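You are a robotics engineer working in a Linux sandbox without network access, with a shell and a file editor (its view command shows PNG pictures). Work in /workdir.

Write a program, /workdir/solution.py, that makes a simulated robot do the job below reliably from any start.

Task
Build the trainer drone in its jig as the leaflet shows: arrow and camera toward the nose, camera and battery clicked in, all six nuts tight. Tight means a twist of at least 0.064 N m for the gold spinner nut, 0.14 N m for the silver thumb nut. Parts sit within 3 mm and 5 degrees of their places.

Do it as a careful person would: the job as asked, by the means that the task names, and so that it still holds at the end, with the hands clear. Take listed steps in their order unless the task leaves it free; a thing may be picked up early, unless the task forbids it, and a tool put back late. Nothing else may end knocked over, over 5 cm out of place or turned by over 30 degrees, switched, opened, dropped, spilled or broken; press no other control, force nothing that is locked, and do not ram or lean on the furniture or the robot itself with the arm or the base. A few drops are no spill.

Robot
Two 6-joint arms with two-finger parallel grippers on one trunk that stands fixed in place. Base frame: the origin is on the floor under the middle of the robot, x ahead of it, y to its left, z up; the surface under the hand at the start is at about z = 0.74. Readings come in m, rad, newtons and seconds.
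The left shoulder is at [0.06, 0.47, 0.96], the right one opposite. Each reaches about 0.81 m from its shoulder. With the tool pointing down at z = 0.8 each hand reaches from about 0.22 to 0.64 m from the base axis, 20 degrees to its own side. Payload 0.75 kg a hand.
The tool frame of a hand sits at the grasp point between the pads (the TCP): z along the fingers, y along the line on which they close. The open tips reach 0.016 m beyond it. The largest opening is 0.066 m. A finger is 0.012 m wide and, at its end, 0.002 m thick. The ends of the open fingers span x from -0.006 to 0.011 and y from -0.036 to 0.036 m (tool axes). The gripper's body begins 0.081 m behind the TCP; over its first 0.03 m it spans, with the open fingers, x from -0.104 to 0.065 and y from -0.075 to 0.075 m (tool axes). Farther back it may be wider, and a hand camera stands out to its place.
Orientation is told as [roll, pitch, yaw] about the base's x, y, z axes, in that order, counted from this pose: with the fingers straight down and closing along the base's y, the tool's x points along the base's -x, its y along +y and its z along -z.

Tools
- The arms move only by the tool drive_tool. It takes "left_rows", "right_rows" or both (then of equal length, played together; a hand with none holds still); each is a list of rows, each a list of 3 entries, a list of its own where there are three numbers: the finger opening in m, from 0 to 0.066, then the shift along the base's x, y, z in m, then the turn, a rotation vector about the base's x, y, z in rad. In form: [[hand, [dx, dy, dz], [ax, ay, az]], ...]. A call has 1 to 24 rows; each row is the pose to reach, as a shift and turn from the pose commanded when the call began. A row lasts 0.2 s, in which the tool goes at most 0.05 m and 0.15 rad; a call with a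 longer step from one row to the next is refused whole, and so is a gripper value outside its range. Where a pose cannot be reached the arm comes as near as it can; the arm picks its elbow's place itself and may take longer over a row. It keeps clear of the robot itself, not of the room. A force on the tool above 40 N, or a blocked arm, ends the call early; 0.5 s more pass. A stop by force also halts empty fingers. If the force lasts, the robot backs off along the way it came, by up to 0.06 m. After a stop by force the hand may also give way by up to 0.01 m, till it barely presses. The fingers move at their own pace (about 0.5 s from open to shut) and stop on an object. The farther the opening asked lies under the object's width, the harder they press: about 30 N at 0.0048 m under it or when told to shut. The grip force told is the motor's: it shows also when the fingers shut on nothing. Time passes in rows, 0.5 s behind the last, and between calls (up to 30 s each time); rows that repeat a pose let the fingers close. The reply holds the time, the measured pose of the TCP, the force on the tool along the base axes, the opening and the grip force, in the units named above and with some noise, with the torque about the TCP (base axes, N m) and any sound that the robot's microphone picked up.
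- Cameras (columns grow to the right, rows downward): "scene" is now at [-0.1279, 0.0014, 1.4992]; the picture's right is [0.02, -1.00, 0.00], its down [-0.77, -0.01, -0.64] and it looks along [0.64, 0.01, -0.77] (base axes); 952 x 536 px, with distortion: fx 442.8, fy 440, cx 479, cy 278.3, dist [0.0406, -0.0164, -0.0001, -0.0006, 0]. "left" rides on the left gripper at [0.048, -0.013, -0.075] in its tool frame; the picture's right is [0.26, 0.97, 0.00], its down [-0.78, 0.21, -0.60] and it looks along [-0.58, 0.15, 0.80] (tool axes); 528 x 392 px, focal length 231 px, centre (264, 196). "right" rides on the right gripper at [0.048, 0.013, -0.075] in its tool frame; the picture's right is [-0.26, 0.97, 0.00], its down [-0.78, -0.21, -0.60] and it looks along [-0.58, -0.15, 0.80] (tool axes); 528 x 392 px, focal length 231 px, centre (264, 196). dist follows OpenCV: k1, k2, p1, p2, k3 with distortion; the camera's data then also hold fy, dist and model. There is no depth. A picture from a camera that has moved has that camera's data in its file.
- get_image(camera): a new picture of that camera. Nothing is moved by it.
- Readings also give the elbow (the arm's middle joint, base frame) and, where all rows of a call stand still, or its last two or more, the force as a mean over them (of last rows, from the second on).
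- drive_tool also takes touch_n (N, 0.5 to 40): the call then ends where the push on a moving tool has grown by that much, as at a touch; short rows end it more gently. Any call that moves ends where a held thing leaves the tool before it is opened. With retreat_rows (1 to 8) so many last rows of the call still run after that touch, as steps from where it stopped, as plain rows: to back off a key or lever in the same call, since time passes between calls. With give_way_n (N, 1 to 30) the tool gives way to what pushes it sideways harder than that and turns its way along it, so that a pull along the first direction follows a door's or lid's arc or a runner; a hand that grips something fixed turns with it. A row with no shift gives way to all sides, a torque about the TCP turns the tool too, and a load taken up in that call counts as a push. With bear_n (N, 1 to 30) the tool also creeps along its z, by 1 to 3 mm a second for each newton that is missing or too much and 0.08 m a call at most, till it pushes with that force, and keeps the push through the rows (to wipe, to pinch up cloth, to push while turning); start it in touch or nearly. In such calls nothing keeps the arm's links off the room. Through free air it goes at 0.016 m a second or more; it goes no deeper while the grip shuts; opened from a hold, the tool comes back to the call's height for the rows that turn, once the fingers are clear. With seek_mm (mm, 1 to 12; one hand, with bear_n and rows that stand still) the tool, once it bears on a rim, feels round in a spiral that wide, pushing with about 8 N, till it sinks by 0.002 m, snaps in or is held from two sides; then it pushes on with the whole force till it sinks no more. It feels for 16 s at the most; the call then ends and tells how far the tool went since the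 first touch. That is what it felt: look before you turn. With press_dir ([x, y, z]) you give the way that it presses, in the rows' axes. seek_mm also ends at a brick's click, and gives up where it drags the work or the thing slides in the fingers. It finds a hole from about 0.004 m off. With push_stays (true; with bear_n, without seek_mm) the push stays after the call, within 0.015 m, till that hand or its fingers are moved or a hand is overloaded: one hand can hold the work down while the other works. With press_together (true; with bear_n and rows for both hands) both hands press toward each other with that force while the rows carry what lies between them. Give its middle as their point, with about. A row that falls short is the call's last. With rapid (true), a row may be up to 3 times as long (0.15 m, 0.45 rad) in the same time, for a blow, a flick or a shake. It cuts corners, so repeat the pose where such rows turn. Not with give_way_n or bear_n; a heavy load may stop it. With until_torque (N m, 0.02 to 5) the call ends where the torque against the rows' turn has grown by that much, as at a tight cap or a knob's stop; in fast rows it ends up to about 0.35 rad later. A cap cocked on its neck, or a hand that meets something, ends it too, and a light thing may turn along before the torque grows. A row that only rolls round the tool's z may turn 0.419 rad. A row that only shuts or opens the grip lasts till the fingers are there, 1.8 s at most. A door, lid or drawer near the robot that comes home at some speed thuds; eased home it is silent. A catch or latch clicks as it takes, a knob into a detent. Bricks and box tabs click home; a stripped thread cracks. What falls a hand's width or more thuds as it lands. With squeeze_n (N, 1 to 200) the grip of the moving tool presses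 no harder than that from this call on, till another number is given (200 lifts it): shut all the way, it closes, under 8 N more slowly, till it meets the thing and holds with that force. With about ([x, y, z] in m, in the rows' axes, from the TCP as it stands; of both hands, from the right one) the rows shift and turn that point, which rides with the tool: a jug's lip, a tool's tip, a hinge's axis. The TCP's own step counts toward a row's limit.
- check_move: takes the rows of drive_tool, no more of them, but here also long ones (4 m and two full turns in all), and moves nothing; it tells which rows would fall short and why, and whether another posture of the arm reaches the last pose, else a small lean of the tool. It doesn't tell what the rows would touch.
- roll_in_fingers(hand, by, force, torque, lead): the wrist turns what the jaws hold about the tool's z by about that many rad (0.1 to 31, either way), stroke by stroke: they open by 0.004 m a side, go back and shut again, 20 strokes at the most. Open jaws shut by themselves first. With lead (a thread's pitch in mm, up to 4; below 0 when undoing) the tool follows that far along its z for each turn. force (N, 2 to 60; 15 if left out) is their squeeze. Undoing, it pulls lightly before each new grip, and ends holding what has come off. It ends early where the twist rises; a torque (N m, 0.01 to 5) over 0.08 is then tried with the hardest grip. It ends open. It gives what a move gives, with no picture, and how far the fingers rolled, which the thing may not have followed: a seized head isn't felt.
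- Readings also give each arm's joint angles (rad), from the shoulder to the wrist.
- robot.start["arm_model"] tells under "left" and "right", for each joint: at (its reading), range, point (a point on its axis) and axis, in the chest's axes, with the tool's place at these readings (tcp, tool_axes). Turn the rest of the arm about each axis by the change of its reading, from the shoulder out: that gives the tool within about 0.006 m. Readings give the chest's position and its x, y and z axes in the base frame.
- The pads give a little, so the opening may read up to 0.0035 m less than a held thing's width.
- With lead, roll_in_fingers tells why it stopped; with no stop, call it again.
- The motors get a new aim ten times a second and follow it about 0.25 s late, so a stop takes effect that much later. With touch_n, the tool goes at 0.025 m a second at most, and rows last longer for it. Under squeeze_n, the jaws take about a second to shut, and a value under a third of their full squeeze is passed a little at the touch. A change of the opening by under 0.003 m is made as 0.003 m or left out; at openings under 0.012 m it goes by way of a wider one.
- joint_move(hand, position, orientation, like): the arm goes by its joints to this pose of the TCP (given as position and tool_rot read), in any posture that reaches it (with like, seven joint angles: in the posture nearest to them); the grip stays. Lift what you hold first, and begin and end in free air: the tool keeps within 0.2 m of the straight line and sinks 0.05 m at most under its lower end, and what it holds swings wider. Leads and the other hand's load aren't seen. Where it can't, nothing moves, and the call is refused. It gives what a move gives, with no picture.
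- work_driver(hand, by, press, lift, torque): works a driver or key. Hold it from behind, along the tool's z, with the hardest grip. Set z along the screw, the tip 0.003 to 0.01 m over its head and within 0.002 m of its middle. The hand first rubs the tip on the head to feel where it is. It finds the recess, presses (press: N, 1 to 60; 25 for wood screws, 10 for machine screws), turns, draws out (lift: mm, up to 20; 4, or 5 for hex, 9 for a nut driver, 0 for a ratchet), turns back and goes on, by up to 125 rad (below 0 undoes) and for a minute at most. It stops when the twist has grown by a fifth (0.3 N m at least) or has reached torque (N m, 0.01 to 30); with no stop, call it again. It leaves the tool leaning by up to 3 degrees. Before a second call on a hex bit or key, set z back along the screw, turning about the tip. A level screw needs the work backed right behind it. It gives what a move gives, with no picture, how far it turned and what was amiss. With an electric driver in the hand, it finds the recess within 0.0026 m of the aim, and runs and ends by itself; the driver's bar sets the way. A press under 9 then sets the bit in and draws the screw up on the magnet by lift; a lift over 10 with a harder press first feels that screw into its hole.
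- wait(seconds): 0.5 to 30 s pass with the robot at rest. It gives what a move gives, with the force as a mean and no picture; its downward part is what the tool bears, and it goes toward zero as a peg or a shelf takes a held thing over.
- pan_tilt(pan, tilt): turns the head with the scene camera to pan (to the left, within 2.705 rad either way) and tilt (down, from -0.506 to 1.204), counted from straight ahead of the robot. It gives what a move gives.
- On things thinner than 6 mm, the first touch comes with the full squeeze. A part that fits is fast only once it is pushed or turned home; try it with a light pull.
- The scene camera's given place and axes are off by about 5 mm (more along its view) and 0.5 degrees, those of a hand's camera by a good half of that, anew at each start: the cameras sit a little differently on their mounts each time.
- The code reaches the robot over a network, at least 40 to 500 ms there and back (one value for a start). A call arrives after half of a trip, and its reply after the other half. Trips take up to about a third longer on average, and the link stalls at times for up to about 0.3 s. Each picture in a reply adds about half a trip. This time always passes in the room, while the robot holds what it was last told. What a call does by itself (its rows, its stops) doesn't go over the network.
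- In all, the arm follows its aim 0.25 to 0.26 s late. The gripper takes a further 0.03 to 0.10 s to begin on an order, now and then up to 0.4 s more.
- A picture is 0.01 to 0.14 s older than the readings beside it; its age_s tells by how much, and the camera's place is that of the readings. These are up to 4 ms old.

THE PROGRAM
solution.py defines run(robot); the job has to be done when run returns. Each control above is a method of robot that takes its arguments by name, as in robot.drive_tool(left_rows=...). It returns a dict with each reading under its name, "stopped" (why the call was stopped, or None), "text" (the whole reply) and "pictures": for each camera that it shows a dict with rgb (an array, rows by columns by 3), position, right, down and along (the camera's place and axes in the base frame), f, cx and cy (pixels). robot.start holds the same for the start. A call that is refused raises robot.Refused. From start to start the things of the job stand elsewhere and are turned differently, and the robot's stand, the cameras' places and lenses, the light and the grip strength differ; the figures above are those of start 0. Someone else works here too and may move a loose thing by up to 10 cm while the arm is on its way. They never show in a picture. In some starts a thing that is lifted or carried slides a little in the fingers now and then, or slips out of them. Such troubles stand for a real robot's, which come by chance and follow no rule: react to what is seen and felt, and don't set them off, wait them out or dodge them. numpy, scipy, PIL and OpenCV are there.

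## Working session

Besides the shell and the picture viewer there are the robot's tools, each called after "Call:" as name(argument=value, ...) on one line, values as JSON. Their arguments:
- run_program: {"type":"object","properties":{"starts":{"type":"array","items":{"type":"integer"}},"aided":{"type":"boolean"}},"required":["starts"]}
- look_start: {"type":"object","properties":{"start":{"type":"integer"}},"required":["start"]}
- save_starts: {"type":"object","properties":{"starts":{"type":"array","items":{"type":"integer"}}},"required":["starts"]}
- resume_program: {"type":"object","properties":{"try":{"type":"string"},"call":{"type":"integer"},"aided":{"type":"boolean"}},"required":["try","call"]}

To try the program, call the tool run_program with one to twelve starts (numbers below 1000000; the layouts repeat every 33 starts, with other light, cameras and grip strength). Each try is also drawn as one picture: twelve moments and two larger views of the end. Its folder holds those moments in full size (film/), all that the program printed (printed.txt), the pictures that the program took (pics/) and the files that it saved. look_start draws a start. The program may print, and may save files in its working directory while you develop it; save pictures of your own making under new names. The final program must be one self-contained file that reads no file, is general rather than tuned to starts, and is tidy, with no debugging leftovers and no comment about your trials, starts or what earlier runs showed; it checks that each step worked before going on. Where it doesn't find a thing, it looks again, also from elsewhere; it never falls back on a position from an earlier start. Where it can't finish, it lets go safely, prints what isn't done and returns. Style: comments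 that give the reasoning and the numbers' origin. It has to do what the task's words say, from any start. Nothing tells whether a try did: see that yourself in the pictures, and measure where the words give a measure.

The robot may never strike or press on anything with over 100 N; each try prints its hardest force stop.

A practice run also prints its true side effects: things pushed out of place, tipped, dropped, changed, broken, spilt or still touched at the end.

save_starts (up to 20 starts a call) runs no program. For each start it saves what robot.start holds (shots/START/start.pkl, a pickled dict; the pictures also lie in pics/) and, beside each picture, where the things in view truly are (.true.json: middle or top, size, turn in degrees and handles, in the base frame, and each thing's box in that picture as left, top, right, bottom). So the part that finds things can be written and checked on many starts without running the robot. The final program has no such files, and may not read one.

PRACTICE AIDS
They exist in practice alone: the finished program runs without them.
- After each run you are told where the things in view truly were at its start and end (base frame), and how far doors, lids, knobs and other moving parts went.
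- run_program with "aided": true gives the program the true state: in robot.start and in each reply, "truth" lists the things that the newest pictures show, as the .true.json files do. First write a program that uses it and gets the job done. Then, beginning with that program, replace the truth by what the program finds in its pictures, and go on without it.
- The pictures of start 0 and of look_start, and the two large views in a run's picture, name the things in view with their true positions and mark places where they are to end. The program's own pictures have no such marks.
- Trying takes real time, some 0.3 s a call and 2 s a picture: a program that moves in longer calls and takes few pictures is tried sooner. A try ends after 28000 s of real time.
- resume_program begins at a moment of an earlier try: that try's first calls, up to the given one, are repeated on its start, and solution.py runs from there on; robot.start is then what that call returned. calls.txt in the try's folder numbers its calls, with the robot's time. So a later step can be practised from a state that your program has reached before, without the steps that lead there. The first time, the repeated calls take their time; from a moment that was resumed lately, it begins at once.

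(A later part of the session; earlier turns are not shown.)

```bash
cd /workdir/dev; cat hand.py arm.py
```

```text
from find import *
#--
# The point of the pads that is set on a hold: 3 mm up from the fingertips, in the middle of their width.
PAD = np.array([3.0, 0, 13.0]) * MM
# The torque of each joint for each radian by which it is held off its aim (N m), from the readings under load.
STIFFNESS = np.array([43, 265, 227, 78, 37, 10])


class Trouble(Exception):
    """Something did not go as it should; the step is to be looked at afresh."""


def reachable(q):
    return np.all((q > LOWEST) & (q < HIGHEST), -1)


def between(A, B, share):
    return pose(rot(share * turn_of(B[:3, :3] @ A[:3, :3].T)) @ A[:3, :3], A[:3, 3] + share * (B[:3, 3] - A[:3, 3]))


def gap(A, B):
    """How far apart two poses are: in m, and in rad."""
    return norm(A[:3, 3] - B[:3, 3]), norm(turn_of(A[:3, :3] @ B[:3, :3].T))


class Hand:
    """One arm, steered by where its tool truly is: the joints' readings plus their calibrated offsets."""

    def __init__(self, robot, side):
        self.robot, self.side = robot, side
        self.calibrate(np.zeros(15))
        self.take(robot.start)
        self.opening = WIDEST
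        self.lose_aim()
        self.told_mount = self.mount = inv(self.reading) @ camera_pose(robot.start['pictures'][side])
        self.white = self.load = None

    def calibrate(self, errors):
        """errors: the joints' offsets, a shift of the shoulder, and a shift and a turn of the tool on its wrist."""
        self.errors, self.offsets = errors, errors[:6]
        self.base, self.tip = pose(None, errors[6:9]), pose(rot(errors[12:]), errors[9:12])

    def tool_at(self, q):
        return self.base @ forward(self.side, q) @ self.tip

    def joints_for(self, T):
        return inverse(self.side, inv(self.base) @ T @ inv(self.tip))

    def take(self, reply):
        side = self.side
        turn = Rotation.from_euler('xyz', reply[side + '_tool_rot']).as_matrix()
        self.reading = pose(turn @ DOWN, reply[side + '_position'])
        self.width, self.reply = reply[side + '_width'], reply

    @property
    def q(self):
        return inverse(self.side, self.reading) + self.offsets

    @property
    def T(self):
        return self.tool_at(self.q)

    def lag(self, q, way):
        """How far each joint comes to rest from its aim, after moving up (way 1), down (-1) or not at all (0).

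        Sag and friction were measured in free air; the shoulder's both grow with the reach.
        """
        reach = norm(forward(self.side, q)[:2, 3] - SHOULDER[self.side][:2])
        sag = np.array([0, 7 + 40 * reach, 5, -1, 0.5, 0]) / 1000
        friction = np.array([2.5, 11 + 18 * reach, 5, 2, 4.5, 2.2]) / 1000
        return sag - way * friction

    def send(self, steps, **options):
        """Plays a list of steps, each an aim for the joints or an opening. Returns why it was stopped, or None."""
        todo, last = [], self.aim
        for step in steps:
            T = last
            if np.isscalar(step):
                self.opening = float(np.clip(step, 0, WIDEST))
            else:
                T = forward(self.side, step - self.offsets)
            shift, turn = gap(T, last)
            # A row may take 0.05 m and 0.15 rad.
            count = int(max(shift / 0.049, turn / 0.148)) + 1
            todo += [(self.opening, between(last, T, (k + 1) / count)) for k in range(count)]
            last = T
        for first in range(0, len(todo), 24):
            chunk = todo[first:first + 24]
            rows = [[opening, (T[:3, 3] - self.aim[:3, 3]).tolist(), turn_of(T[:3, :3] @ self.aim[:3, :3].T).tolist()]
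                    for opening, T in chunk]
            self.take(self.robot.drive_tool(**{self.side + '_rows': rows}, **options))
            self.opening, self.aim = chunk[-1]
            if self.reply['stopped']:
                self.lose_aim()
                return self.reply['stopped']
        return None

    def lose_aim(self):
        """At the start and after a stop, the pose last commanded is known only to lie within the joints' slack."""
        self.aim, self.doubt = forward(self.side, self.idle(self.q) - self.offsets), 20.0

    def learn_aim(self, q):
        """Corrects the belief in the commanded pose by where a free move to q has ended.

        doubt is the belief's variance in units of a move's own scatter, which is about 1 mm.
        """
        meant = forward(self.side, q - self.offsets)
        self.doubt = max(self.doubt + 0.05, gap(meant, self.reading)[0] / (2 * MM) - 1.5)
        gain = self.doubt / (self.doubt + 1)
        near = between(meant, self.reading, gain)
        self.aim = pose(near[:3, :3] @ meant[:3, :3].T @ self.aim[:3, :3], self.aim[:3, 3] + near[:3, 3] - meant[:3, 3])
        self.doubt *= 1 - gain

    def jump(self, q):
        """A joint move, which works from any posture and sets the commanded pose outright."""
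        aim = self.idle(q) - self.offsets
        T = forward(self.side, aim)
        self.take(self.robot.joint_move(hand=self.side, position=T[:3, 3].tolist(), like=np.insert(aim, 2, 0).tolist(),
                                        orientation=Rotation.from_matrix(T[:3, :3] @ DOWN).as_euler('xyz').tolist()))
        self.aim, self.doubt = T, 2.0

    def leads(self, path):
        """Aims that take the joints along a path, each leading by the joint's lag. The first takes up the slack."""
        moves, way, aims = np.ptp(path, axis=0) > 0.0008, np.zeros(6), []
        for q, step in zip(path, np.gradient(path, axis=0)):
            way = np.where(moves & (abs(step) > 1e-5), np.sign(step), way)
            aims.append(q - self.lag(q, way if aims else 0.8 * way))
        return aims

    def idle(self, q):
        """The aim that leaves the joints at q in the middle of their slack."""
        return q - self.lag(q, np.zeros(6))

    def follow(self, path, free=True, first=(), **options):
        """Takes the joints along a path, after some first steps, and waits two rows for them to arrive."""
        aims = self.leads(np.vstack([self.q, path]))
        stopped = self.send([*first, *aims, aims[-1], aims[-1]], **options)
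        if free and not stopped:
            self.learn_aim(path[-1])
        return stopped

    def line(self, goal, speed=0.1, start=None):
        """Joint angles along the straight way to a pose, row by row, slowing toward the end."""
        start = self.T if start is None else start
        shift, turn = gap(goal, start)
        rows = int(1.5 * max(shift, 0.2 * turn) / (0.2 * speed)) + 1
        shares = np.sin(np.arange(1, rows + 1) / rows * math.pi / 2)
        return self.joints_for(np.array([between(start, goal, s) for s in shares]))

    def go(self, goal, speed=0.1, **options):
        return self.follow(self.line(goal, speed), **options)

    def swing(self, q, start=None):
        """Joint angles along the way to q that turns all joints evenly."""
        start = self.q if start is None else start
        rows = int(np.max(abs(q - start) / (0.06, 0.06, 0.09, 0.12, 0.12, 0.125))) + 2
        return start + (q - start) * (np.arange(1, rows + 1) / rows)[:, None]

    def settle(self, goal, within, tries=5, point=(0, 0, 0), height=1.5 * MM):
        """Nudges the tool until a point that rides with it is near enough to its goal. Returns the miss across."""
        for k in range(tries + 1):
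            miss = apply(self.T, point) - apply(goal, point)
            log('  settle', miss * 1e3, (self.q - self.joints_for(goal)) * 1e3)  #D
            if (norm(miss[:2]) < within and abs(miss[2]) < height) or k == tries:
                return norm(miss[:2])
            if self.go(goal, 0.03):
                raise Trouble('the hand was stopped')

    def push(self, force, point):
        """The change of the joints' aims that makes a point of the tool push on what it touches with a force."""
        q = self.q
        levers = np.array([apply(self.tool_at(q + 1e-4 * step), point) - apply(self.tool_at(q), point) for step in np.eye(6)]) / 1e-4
        return levers @ force / STIFFNESS

    def press(self, newtons, point=PAD):
        """Presses straight down for a second and eases off again. Returns whether something clicked."""
        q, lead = self.q, self.push(-newtons * UP, point)
        rest, start = self.idle(q), q - self.lag(q, np.clip(lead / 0.01, -1, 1))
        self.send([start + share * lead for share in (0.2, 0.4, 0.6, 0.8, 1, 1, 1, 1, 1)])
        log('press', newtons, show(inv(self.tool_at(q)) @ self.T), (self.q - q) * 1e3, lead * 1e3, np.array(self.reply[self.side + '_wrist_force']))  #D
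        clicked = any(sound in self.heard() for sound in ('snap', 'click'))
        self.send([start + share * lead for share in (0.7, 0.4, 0.1)] + [rest] * 2)
        return clicked

    def heard(self):
        return ' '.join(line for line in self.reply['text'].splitlines() if line.startswith('heard'))

    def look(self):
        return Shot(self, self.robot.get_image(camera=self.side)['pictures'][self.side])

    def viewpoint(self, target, distance, R, uv=(264, 80)):
        """The tool's pose, turned by R, from which its camera shows a point at a pixel and a distance."""
        ray = unit(np.array([(uv[0] - 264) / 231, (uv[1] - 196) / 231, 1]))
        return pose(R, target - R @ apply(self.mount, ray * distance))


def table_colour(view):
    """The bare table fills most of the bench in any picture; the brighter half of it is out of the shadows."""
    grid = np.stack([*np.meshgrid(np.arange(0.28, 0.72, 0.01), np.arange(-0.5, 0.5, 0.01)), np.full((100, 44), TABLE)], -1)
    uv = view.pixels(grid)
    colours = view.colours(uv)[view.shows(uv)]
    light = colours.mean(1)
    return np.median(colours[light >= np.median(light)], 0) if len(light) > 100 else None


class Shot(View):
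    """A hand camera's picture, with the fingers in it marked as covered."""

    def __init__(self, hand, picture):
        super().__init__(picture, 1.0)
        self.hand, self.width = hand, hand.width
        self.joints = inverse(hand.side, self.T @ inv(hand.told_mount))
        self.fingers = Shape(finger_solids(hand.width))
        self.place()
        self.table = table_colour(self)
        if hand.white is not None:
            self.white = hand.white

    def place(self):
        """Works out the camera's pose by the hand's present calibration."""
        self.tool = self.hand.tool_at(self.joints + self.hand.offsets)
        self.T = self.tool @ self.hand.mount
        self.covered = cv2.dilate(self.mask([(self.fingers, self.tool)]), np.ones((5, 5), np.uint8))

    def bare(self, T=None):
        """The same picture with nothing marked as covered, for things that lie in front of the fingers."""
        view = copy.copy(self)
        view.covered, view.T = np.zeros_like(self.covered), self.T if T is None else T
        return view
from parts import *
#--
# Both arms, from robot.start["arm_model"]: waist, shoulder, elbow, forearm roll, wrist pitch, wrist roll.
SHOULDER = {'left': np.array([0.0598, 0.47, 0.96]), 'right': np.array([0.0598, -0.47, 0.96])}
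MIRROR = {'left': -1, 'right': 1}
UPPER_ARM, CRANK, FOREARM, WRIST = math.hypot(0.3, 0.06), math.atan2(0.06, 0.3), 0.3, 0.2
# The joints' ranges, less a margin for their offsets and slack. The elbow and the wrist also keep a bend, as
# near a straight joint a small step of the tool is a large one for the arm.
LOWEST = np.array([-1.2, -0.9, 0.58, -2.0, 0.25, -2.95])
HIGHEST = np.array([1.9, 1.19, 2.6, 2.0, 2.1, 2.95])
DOWN = np.diag([-1.0, 1.0, -1.0])
WIDEST = 0.066


def forward(side, q):
    s = MIRROR[side]
    upper = rot_z(s * q[0]) @ rot_y(q[1])
    fore = upper @ rot_y(q[2])
    R = fore @ rot_z(s * q[3]) @ rot_y(q[4]) @ rot_z(s * q[5])
    return pose(R, SHOULDER[side] + upper @ (0.06, 0, 0.3) + fore[:, 2] * FOREARM + R[:, 2] * WRIST)


def inverse(side, T):
    """The joint angles for one tool pose or a stack of them. Out of reach, the elbow comes out straight."""
    s, R = MIRROR[side], T[..., :3, :3]
    w = T[..., :3, 3] - R[..., 2] * WRIST - SHOULDER[side]
    d = np.clip(norm(w), 0.05, UPPER_ARM + FOREARM - 1e-9)
    waist = np.arctan2(w[..., 1], w[..., 0])
    shoulder = (np.arctan2(norm(w[..., :2]), w[..., 2]) - CRANK
                - np.arccos((UPPER_ARM ** 2 + d ** 2 - FOREARM ** 2) / (2 * UPPER_ARM * d)))
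    elbow = CRANK + np.arccos((d ** 2 - UPPER_ARM ** 2 - FOREARM ** 2) / (2 * UPPER_ARM * FOREARM))
    ca, sa, cb, sb = (f(a)[..., None] for a in (waist, shoulder + elbow) for f in (np.cos, np.sin))
    out, y = ca * R[..., 0, :] + sa * R[..., 1, :], ca * R[..., 1, :] - sa * R[..., 0, :]
    x, z = cb * out - sb * R[..., 2, :], sb * out + cb * R[..., 2, :]
    return np.stack([s * waist, shoulder, elbow, s * np.arctan2(y[..., 2], x[..., 2]),
                     np.arccos(np.clip(z[..., 2], -1, 1)), s * np.arctan2(z[..., 1], -z[..., 0])], -1)


def tool_turn(heading, lean):
    """The tool leaning from straight down toward a heading, with its camera on the low side."""
    return rot_z(heading) @ rot_y(-lean) @ DOWN


# A finger in sections along the tool's z: z, then its x and its y (from the inner face of the tip), in mm.
FINGER_SECTIONS = np.array([(16, -1.75, 8.19, 0, 1.17), (-28, -18.1, 16.8, 4.53, 20.6), (-42, -23.3, 19.8, 6.0, 25.5),
                            (-62, -31, 22, 8.0, 27.5), (-82, -22, 21, 9.0, 28)])


def finger_solids(width):
    rings = [[(x0, y0, z), (x1, y0, z), (x1, y1, z), (x0, y1, z)] for z, x0, x1, y0, y1 in FINGER_SECTIONS]
    one = [loft(low, high, FINGER) for high, low in zip(rings, rings[1:])]
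    one += moved([rod(0, 0, 7, 26, 9.5, FINGER, sides=12)], pose(rot_x(-math.pi / 2), (17.5 * MM, 0, -52 * MM)))
    one = moved(one, pose(None, (0, width / 2, 0)))
    return one + [(low[::-1] * (1, -1, 1), high[::-1] * (1, -1, 1), paint, smooth) for low, high, paint, smooth in one]
```

```bash
cd /workdir/dev; cat work.py build.py screw.py
```

```text
from plan import *
#--


def raised(hand, T, level):
    """The joints with the tool lifted to a level, and drawn in as far as the reach demands."""
    inward = unit((SHOULDER[hand.side] - T[:3, 3]) * (1, 1, 0))
    for pull in np.arange(0, 0.15, 0.01) if level > T[2, 3] else ():
        q = hand.joints_for(shifted(T, UP * (level - T[2, 3]) + pull * inward))
        if reachable(q):
            return q
    return hand.joints_for(T)


def clearance(hand, room, path):
    """How high the hand and its load pass over things along a path of joint angles."""
    tools = np.array([hand.tool_at(q) for q in path])
    points = hand_at(tools, max(hand.width, hand.opening))
    if hand.load:
        shape = hand.load.kind.shape
        load = apply(hand.load.T, np.vstack([shape.a, (shape.a + shape.b) / 2, shape.core]))
        points = np.hstack([points, load @ tools[:, :3, :3].transpose(0, 2, 1) + tools[:, None, :3, 3]])
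    return room.headroom(points, 10).min()


def route(hand, room, goal):
    """A way to a pose: straight up, across at the lowest level that clears all by 25 mm, and straight down."""
    start, best, path = hand.T, -np.inf, None
    for level in TABLE + np.arange(0.05, 0.34, 0.02):
        up, over = raised(hand, start, level), raised(hand, goal, level)
        across = hand.swing(over, up)
        free = clearance(hand, room, np.vstack([up, across]))
        if free > best:
            best, path = free, [hand.line(hand.tool_at(up), 0.15), across, hand.line(goal, 0.15, hand.tool_at(over))]
        if free > 0.025:
            break
    return np.vstack(path)


class Worker(Bench):
    """Carries parts about the bench."""

    def room(self, but=None):
        return Room([part.body for part in self.things if part is not but])

    def rest(self, hands):
        for hand in hands:
            if np.abs(hand.q - park(hand)).max() > 0.1:
                hand.follow(route(hand, self.room(), hand.tool_at(park(hand))))

    def travel(self, hand, goal):
        self.rest(other for other in self.hands if other is not hand)
        if hand.doubt > 3:
            hand.follow(hand.line(hand.tool_at(raised(hand, hand.T, hand.T[2, 3] + HOVER))))
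        if hand.follow(route(hand, self.room(), goal)):
            raise Trouble('the hand was stopped on its way')

    def overlook(self, hand, point, distance, headings=(0.5, -0.5)):
        """Pictures of a point from above, from its two sides."""
        room, shots = self.room(), []
        for heading in headings:
            for d in distance + np.arange(0, 0.16, 0.02):
                q = outlook(hand, point, d, tool_turn(bearing(hand, point) + heading, 0), (264 + 150 * heading, 80), TABLE)
                if q is not None and clearance(hand, room, [q]) > 0.025:
                    self.travel(hand, hand.tool_at(q))
                    shots.append(hand.look())
                    break
        return shots

    def around(self, part):
        return nearby([other for other in self.things if other is not part], part.middle, 0.08)

    def inspect(self, hand, part):
        """Measures a loose part closely."""
        kind, others = part.kind, self.around(part)
        hand.opening = WIDEST
        shots = self.overlook(hand, part.middle, max(0.15, 2.5 * kind.shape.radius))
        seen = look_for(kind, shots, [part.T[:3, :3]], part.T, 0.01, others, (0, 0.004))
        level, tilt = kind.levelled(seen.T)
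        log('inspect', kind.name, show(inv(part.T) @ seen.T), seen.match, 'foot', seen.foot * 1e3, 'tilt', math.degrees(tilt))  #D
        if tilt < 0.2 and shots:
            level = fit(shots, kind.shape, level, others, [0.003] * 3 + [0.002, 0.002, 0.05], (4, 3, 2))[0]
            flat = Part(kind, level, agreement(shots, kind, level, others))
            log('   flat', flat.match, 'foot', flat.foot * 1e3)  #D
            seen = flat if flat.match > seen.match - 0.03 else seen
        for shot in shots: note('inspect ' + kind.name, shot, [seen.body], others)  #D
        if seen.match < kind.sure - 0.1:
            self.lose(part, f'the {kind.name} is no longer where it was')
        part.T, part.match = seen.T, seen.match

    def lose(self, part, why):
        if part in self.loose:
            self.loose.remove(part)
        self.last_seen[part.kind] = part.middle
        raise Trouble(why)

    def search(self, kind):
        """Looks for a missing part round where it was last seen, and then all over the bench."""
        if kind in self.last_seen:
            point = self.last_seen.pop(kind) * (1, 1, 0) + TABLE * UP
            hand = self.nearest(point)
            hand.opening = WIDEST
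            shots = self.overlook(hand, point, 0.3, (0.5, 0, -0.5))
            self.take_stock([kind], shots, shots, point[:2], 0.15)
        for stagger in (0.03, -0.03):
            if self.missing(kind):
                self.rest(self.hands)
                self.survey(stagger)

    def nearest(self, point):
        return min(self.hands, key=lambda hand: norm(point - SHOULDER[hand.side]))

    def take(self, hand, part, grip):
        kind, grips, others = part.kind, grips_of(part.kind), self.around(part)
        hold, width, first, shots = grips.T[grip], grips.width[grip], part.T, []

        def look():
            shots.append(hand.look())
            part.T, match, length = fit(shots, kind.shape, part.T, others, [1.5 * MM, 1.5 * MM, MM, 0.003, 0.003, 0.02], (4, 3, 2), prior=first)
            log('refit', show(inv(first) @ part.T), match, length)  #D
            note('refit ' + kind.name, shots[-1], [part.body], others)  #D
            if agreement(shots[-1:], kind, part.T, others) < 0.5 * part.match:
                hand.go(shifted(hand.T, HOVER * UP))
                self.lose(part, f'the {kind.name} is no longer where it was')

        hand.opening = min(WIDEST, width + 0.03)
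        self.travel(hand, shifted(part.T @ hold, HOVER * UP))
        look()
        room = self.room(part)
        hand.opening = min(WIDEST, width + next((spare for spare in (0.018, 0.013) if room.headroom(
            hand_at([part.T @ hold], width + spare), 3)[0] > -0.5 * MM), 0.008))
        hand.follow(hand.line(part.T @ hold, 0.06), free=False)
        look()
        hand.settle(part.T @ hold, MM, 2, PAD, MM)
        log('grasp miss', show(inv(part.T @ hold) @ hand.T))  #D
        hand.send([0.0] * 4, squeeze_n=200)
        log('closed', hand.width * 1e3, 'of', width * 1e3, show(inv(part.T @ hold) @ hand.T))  #D
        # The fingers draw the part to the middle between them.
        held = inv(hand.T) @ part.T
        held[1, 3] -= apply(held, grips.centre[grip])[1]
        self.loose.remove(part)
        hand.load, hand.expected = Part(kind, held), held
        hand.go(shifted(hand.T, HOVER * UP), 0.06, free=False)
        self.weigh_up(hand, hand.look())

    def weigh_up(self, hand, shot):
        """Measures how the load lies in the fingers. It turns most easily about the line on which they close."""
        load, view, fingers = hand.load, shot.bare(hand.mount), [(shot.fingers, np.eye(4))]
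        sd = np.array([0.7 * MM, 0.3 * MM, 0.7 * MM, 0.005, 0.008, 0.015])

        def tried(T, doubt, reaches):
            return fit([view], load.kind.shape, T, fingers, sd * doubt, reaches, 200, pivot=apply(inv(T), PAD))[:2]

        T, match = tried(hand.expected, 1, (4, 3, 2))
        d = lambda T: show(pose(T[:3, :3] @ hand.expected[:3, :3].T, apply(T @ inv(hand.expected), PAD) - PAD))  #D
        log('in hand', d(T), match, hand.width * 1e3)  #D
        if match < load.match - 0.02:
            starts = [turned(hand.expected, rot_y(angle), PAD) for angle in (-0.14, -0.08, -0.04, 0.04, 0.08, 0.14)]
            slid, better = max((tried(start, (1, 1, 1, 2, 3, 2), (6, 3, 2)) for start in starts), key=lambda x: x[1])
            log('   slid', d(slid), better)  #D
            if better > match + 0.02:
                T, match, hand.expected = slid, better, slid
        note('held ' + load.kind.name, view, [(load.kind.shape, T)], fingers)  #D
        load.T, load.match = T, match
from work import *
#--


class Search:
    """Where a hole may yet be, given that the pictures place it to a millimetre and that it was not under past tries."""

    def __init__(self):
        steps = np.arange(-16, 17) * 0.25 * MM
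        self.places = np.stack(np.meshgrid(steps, steps), -1)
        self.odds = (1 + (norm(self.places) / (1.5 * MM)) ** 2) ** -2.5

    def aim(self):
        # The hand lands within about 0.7 mm of its aim.
        return np.r_[self.places.reshape(-1, 2)[cv2.GaussianBlur(self.odds, (0, 0), 3).argmax()], 0]

    def rule_out(self, aim, end):
        """A blocked tip slides from about its aim to where it ends, and the hole was not on that way."""
        for place, share in ((aim, 0.55), ((aim + end) / 2, 0.45), (end, 0.55)):
            self.odds = self.odds * (1 - share * np.exp(-(norm(self.places - place[:2]) / MM) ** 4))


class Builder(Worker):
    def host(self, kind, seat):
        if kind.host:
            return next(part for part in self.things if part.kind is kind.host)
        return min((part for part in self.built if part.kind in (RED_ARM, GREY_ARM)), key=lambda part: norm(part.middle - seat[:3, 3]))

    def drone(self):
        return Shape([solid for part in self.fixtures[:1] + self.built
                      for solid in moved(part.kind.shape.solids, inv(self.jig) @ part.T)])

    def locate(self, shot, host, site, error):
        """How the drone, and above all one part of it, appears shifted round a site from the hand's present posture."""
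        T, match, length = fit([shot], self.drone(), error @ self.jig, [], [1.5 * MM, 1.5 * MM, MM] + [0.003] * 3, (5, 3, 2), 400,
                               prior=self.jig, pivot=apply(inv(self.jig), site))
        error = T @ inv(self.jig)
        others = [(part.kind.shape, error @ part.T) for part in self.fixtures[:1] + self.built if part is not host]
        H, match2, length2 = fit([shot], host.kind.shape, error @ host.T, others, [0.4 * MM] * 2 + [0.1 * MM, 0.001, 0.001, 0.004], (2, 2))
        log('sight', show(pose(error[:3, :3], apply(error, site) - site)), match, length, 'host', show(inv(error @ host.T) @ H), match2, length2)  #D
        load = shot.hand.load  #D
        note('sight', shot, ([(load.kind.shape, shot.tool @ load.T)] if load else []) + [(host.kind.shape, H)], others + [(shot.fingers, shot.tool)])  #D
        return H @ inv(host.T)

    def sight(self, hand, host, error):
        """Looks at the load and at the part that takes it."""
        shot, load = hand.look(), hand.load
        self.weigh_up(hand, shot)
        shot.covered = shot.covered | cv2.dilate(shot.mask([(load.kind.shape, shot.tool @ load.T)]), np.ones((5, 5), np.uint8))
        return self.locate(shot, host, apply(shot.tool @ load.T, load.kind.marks.mean(0)), error)

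    def engage(self, hand, seat, depth):
        """Brings the load onto its pins or between its walls, and down by depth. Returns the seat as the hand sees it."""
        load, search, error = hand.load, Search(), np.eye(4)
        kind, host = load.kind, self.host(load.kind, seat)

        def tool(height, aside=0):
            return shifted(error @ seat, height * UP + aside) @ inv(load.T)

        def offset():
            return apply(hand.T @ load.T, kind.mates) - apply(error @ seat, kind.mates)

        self.travel(hand, tool(kind.entry + 0.015))
        error = self.sight(hand, host, error)
        hand.go(tool(kind.entry + 0.004), 0.05)
        error = self.sight(hand, host, error)
        for attempt in range(30):
            aside = search.aim()
            above = tool(kind.entry + 0.004, aside)
            hand.follow(np.vstack([hand.line(above, 0.04), hand.line(tool(kind.entry - depth, aside), 0.03, above)]), free=False)
            log('peck', attempt, aside[:2] * 1e3, offset().ravel().round(4) * 1e3)  #D
            if offset()[:, 2].max() < kind.inside or attempt % 4 == 3:
                error = self.sight(hand, host, error)
                log('seen', offset().ravel().round(4) * 1e3)  #D
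                if offset()[:, 2].max() < kind.inside:
                    return error @ seat
            search.rule_out(aside, offset().mean(0))
        raise Trouble(f'the {kind.name} does not go in')

    def insert(self, hand, seat):
        load = hand.load
        kind = load.kind
        seen = self.engage(hand, seat, min(kind.entry + 0.003, 0.009))
        mark(self, 'engaged')  #D
        if kind in (CAMERA, BATTERY):
            for newtons in (8, 14, 20, 26, 32):
                if hand.press(newtons):
                    break
            self.weigh_up(hand, hand.look())
        elif kind.entry > 0.006:
            hand.go(shifted(seen, -0.003 * UP) @ inv(load.T), 0.04, free=False)
            log('down', show(inv(seen) @ hand.T @ load.T))  #D
        self.let_go(hand)
        self.check(hand, Part(kind, seat), seat)

    def check(self, hand, part, seat):
        kind = part.kind
        hand.go(shifted(hand.T, HOVER * UP), 0.06)
        hand.opening = WIDEST
        shots = self.overlook(hand, part.middle, max(0.15, 2.2 * kind.shape.radius))
        drone = self.drone()
        for shot in shots:
            T = fit([shot], drone, self.jig, [part.body], [2 * MM] * 3 + [0.005] * 3, (5, 3, 2), 400, pivot=apply(inv(self.jig), part.middle))[0]
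            shot.T = self.jig @ inv(T) @ shot.T
        others = [(drone, self.jig)]
        free, better, _ = max((fit(shots, kind.shape, shifted(seat, lift * UP), others, [3 * MM] * 3 + [0.06] * 3, (8, 5, 3, 2))
                               for lift in (0, kind.entry)), key=lambda x: x[1])
        part.T, match, _ = fit(shots, kind.shape, seat, others, [0.7 * MM, 0.7 * MM, 0.1 * MM, 0.001, 0.001, 0.03], (4, 3, 2), pivot=kind.mates.mean(0))
        log('PLACED', kind.name, show(inv(seat) @ part.T), match, 'free', show(inv(seat) @ free), better)  #D
        for shot in shots: note('check ' + kind.name, shot, [part.body], others)  #D
        if better > match + 0.03 and norm(apply(free, kind.mates) - apply(part.T, kind.mates)).max() > 2.5 * MM:
            self.loose.append(Part(kind, free))
            raise Trouble(f'the {kind.name} does not sit down')
        self.built.append(part)

    def let_go(self, hand):
        hand.send([hand.width + 0.012] * 3)
        hand.load = None

    def set_down(self, hand, goal):
        load = hand.load
        self.travel(hand, shifted(goal, 0.025 * UP) @ inv(load.T))
        self.weigh_up(hand, hand.look())
        hand.go(shifted(goal, -0.003 * UP) @ inv(load.T), 0.04, free=False)
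        log('set down', show(inv(goal) @ hand.T @ load.T))  #D
        self.let_go(hand)
        self.loose.append(Part(load.kind, goal))
        hand.go(shifted(hand.T, HOVER * UP), 0.06)

    def carry(self, kind, seat):
        """Takes a part of a kind one carry further. Returns whether it is then in its seat."""
        if not any(part.kind is kind for part in self.loose):
            self.search(kind)
        part = min((part for part in self.loose if part.kind is kind), key=lambda part: norm(part.middle - seat[:3, 3]))
        move = next_move(self.hands, part, alike(kind, seat), self.room(part), self.jig)
        hand = move.hand or self.nearest(part.middle)
        self.inspect(hand, part)
        move = next_move(self.hands, part, alike(kind, seat), self.room(part), self.jig)
        log('move', kind.name, move.hand.side, move.cost, move.final, show(move.goal), 'hold', grips_of(kind).centre[move.grip] * 1e3)  #D
        if move.hand is not hand:
            self.inspect(move.hand, part)
        self.take(move.hand, part, move.grip)
        self.move = move  #D
        mark(self, 'held')  #D
        (self.insert if move.final else self.set_down)(move.hand, move.goal)
        return move.final

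    def build(self):
        for kind, seat in seats_in(self.jig)[len(self.built):]:
            mark(self, 'step')  #D
            if kind.host:
                host = self.host(kind, seat)
                seat = host.T @ inv(next((T for k, T in seats_in(self.jig) if k is kind.host), self.jig)) @ seat if kind.host.fold == 1 else seat
            for attempt in range(8):
                try:
                    if self.carry(kind, seat):
                        break
                except Trouble as trouble:
                    log('TROUBLE', trouble)  #D
                    if any(hand.load for hand in self.hands): raise  #D
from build import *
#--
PITCH = 0.8 * MM
# For each kind of nut: how high above its seat the fingertips stay (mm), and its width.
NUTS = {THUMB_NUT: (7.0, 19.6 * MM), SPINNER: (3.0, 13.8 * MM)}
# Headings are tried in steps of 4 degrees. A stroke of 32 such steps just fits in one call.
HEADING_STEP, LONGEST = math.radians(4), 32


def best_stroke(hands, room, kind, seat):
    """The hand, its first pose and the angle for a long clockwise sweep round a nut, at one lean and with ease."""
    low, width = NUTS[kind]
    best = -np.inf, None, None, 0
    for hand in hands:
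        headings = bearing(hand, seat[:3, 3]) - HEADING_STEP * np.arange(-67, 68)
        turns = np.array([pose(rot_z(heading), seat[:3, 3]) for heading in headings])
        for lean in np.radians(np.arange(-44, 61, 4)):
            R, drop = tool_turn(0, lean), 3 * math.cos(lean) + 5 * abs(math.sin(lean))
            tools = turns @ pose(R, (low + drop) * MM * UP - R @ PAD)
            q, cost = hand.joints_for(tools), strain(hand, tools)
            ok = cost < 0.8
            for opening in (width, width + 7 * MM):
                ok[ok] = room.headroom(hand_at(tools[ok], opening), 1) > -MM
            steps, run = abs(np.diff(q, axis=0)), 0
            for i in range(1, len(tools)):
                run = min(run + 1, LONGEST) if ok[i] and ok[i - 1] and steps[i - 1].max() < 0.25 else 0
                # The less the shoulder has to move, the truer the stroke.
                worth = math.log(run) - 0.3 * cost[i - run:i + 1].max() - 15 * steps[i - run:i, 1].mean() if run else -np.inf
                if worth > best[0]:
                    best = worth, hand, tools[i - run], run * HEADING_STEP
    return best[1:]


class Runner:
    """Turns a nut clockwise, stroke by stroke. The squeeze sets the torque at which the fingers slip."""

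    def __init__(self, builder, nut, seat):
        self.builder, self.nut, self.seat, self.error = builder, nut, seat, np.eye(4)
        self.hand, first, self.sweep = best_stroke(builder.hands, builder.room(nut), nut.kind, seat)
        log('stroke', self.hand.side, math.degrees(self.sweep), 'lean', math.degrees(math.acos(-first[2, 2])))  #D
        self.width = NUTS[nut.kind][1]
        # Rows of 8 degrees, and three shorter ones at each end.
        count = np.arange(round(self.sweep / (2 * HEADING_STEP)) + 3)
        shares = np.cumsum(np.r_[0, np.minimum(4, 1 + np.minimum(count, count[::-1]))])
        self.shares = shares / shares[-1]
        self.tools = np.array([turned(first, rot_z(-self.sweep * share), seat[:3, 3]) for share in self.shares])

    @property
    def height(self):
        return self.nut.T[2, 3] - self.seat[2, 3]

    def miss(self, k):
        return apply(self.hand.T, PAD) - apply(self.error @ self.tools[k], PAD)

    def approach(self):
        hand = self.hand
        hand.send([self.width + 0.011] * 2)
        self.builder.travel(hand, shifted(self.tools[0], 0.025 * UP))
        self.look()
        hand.opening = self.width + 0.008
        hand.go(self.error @ self.tools[0], 0.04, free=False)

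    def look(self):
        """Measures where the drone is for this hand, and how high the nut stands."""
        builder, nut, shot = self.builder, self.nut, self.hand.look()
        self.error = builder.locate(shot, builder.host(nut.kind, self.seat), nut.middle, self.error)
        others = [(part.kind.shape, self.error @ part.T) for part in builder.fixtures[:1] + builder.built if part is not nut]
        T, match, _ = fit([shot], nut.kind.shape, self.error @ nut.T, others, [0.3 * MM, 0.3 * MM, 2 * MM, 0.003, 0.003, 0.001], (5, 3, 2))
        note('nut', shot, [(nut.kind.shape, T)], others)  #D
        before = self.height  #D
        nut.T = shifted(self.seat, (inv(self.error @ self.seat) @ T)[2, 3] * UP)
        log('nut', before * 1e3, '->', self.height * 1e3, show(inv(self.error @ self.seat) @ T), match, truth('nut', self.seat), truth('battery plate', self.seat))  #D
        if match < 0.35:
            raise Trouble(f'the {nut.kind.name} is not on its thread')

    def stroke(self, squeeze, **options):
        hand, tools = self.hand, self.error @ self.tools
        if norm(self.miss(0)) > 2.5 * MM:
            log('  again', self.miss(0) * 1e3)  #D
            hand.go(shifted(tools[0], 0.008 * UP), 0.05)
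            hand.go(tools[0], 0.04, free=False)
        if norm(self.miss(0)) > 4.5 * MM:
            raise Trouble('the fingers do not get round the nut')
        start = self.miss(0)  #D
        # The hand bears down a little while it grips, so as not to lift the drone, and comes back in an arch.
        ahead = hand.leads(hand.joints_for(pose(None, -1.5 * MM * UP) @ tools))
        stopped = hand.send([0.0, ahead[0], *ahead, ahead[-1]], squeeze_n=squeeze, **options)
        gripped = abs(hand.width - self.width) < 3 * MM
        end, width, reply = self.miss(-1), hand.width, hand.reply  #D
        if stopped or not gripped:
            hand.send([self.width + 0.011] * 2)
            raise Trouble('the fingers lost the nut')
        arch = np.array([shifted(T, 4 * MM * UP * math.sin(math.pi * share) ** 0.5) for T, share in zip(tools, self.shares)])
        path = hand.joints_for(arch[::-1])
        back = hand.leads(path)
        if hand.send([back[0], self.width + 0.008, *back[1:], back[-1], back[-1]]):
            raise Trouble('the hand was stopped')
        hand.learn_aim(path[-1])
        self.nut.T = shifted(self.nut.T, -min(max(self.height, 0), 0.9 * PITCH * self.sweep / (2 * math.pi)) * UP)
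        log('  stroke', squeeze, (start * 1e3).round(1), (end * 1e3).round(1), width * 1e3, reply[hand.side + '_grip_force'], 'tz', float(np.array(reply[hand.side + '_ft_torque']) @ tools[-1][:3, 2]))  #D

    def turn(self, turns, squeeze):
        for _ in range(math.ceil(turns * 2 * math.pi / self.sweep)):
            self.stroke(squeeze)

    def leave(self):
        self.hand.go(shifted(self.hand.T, 0.04 * UP))
```

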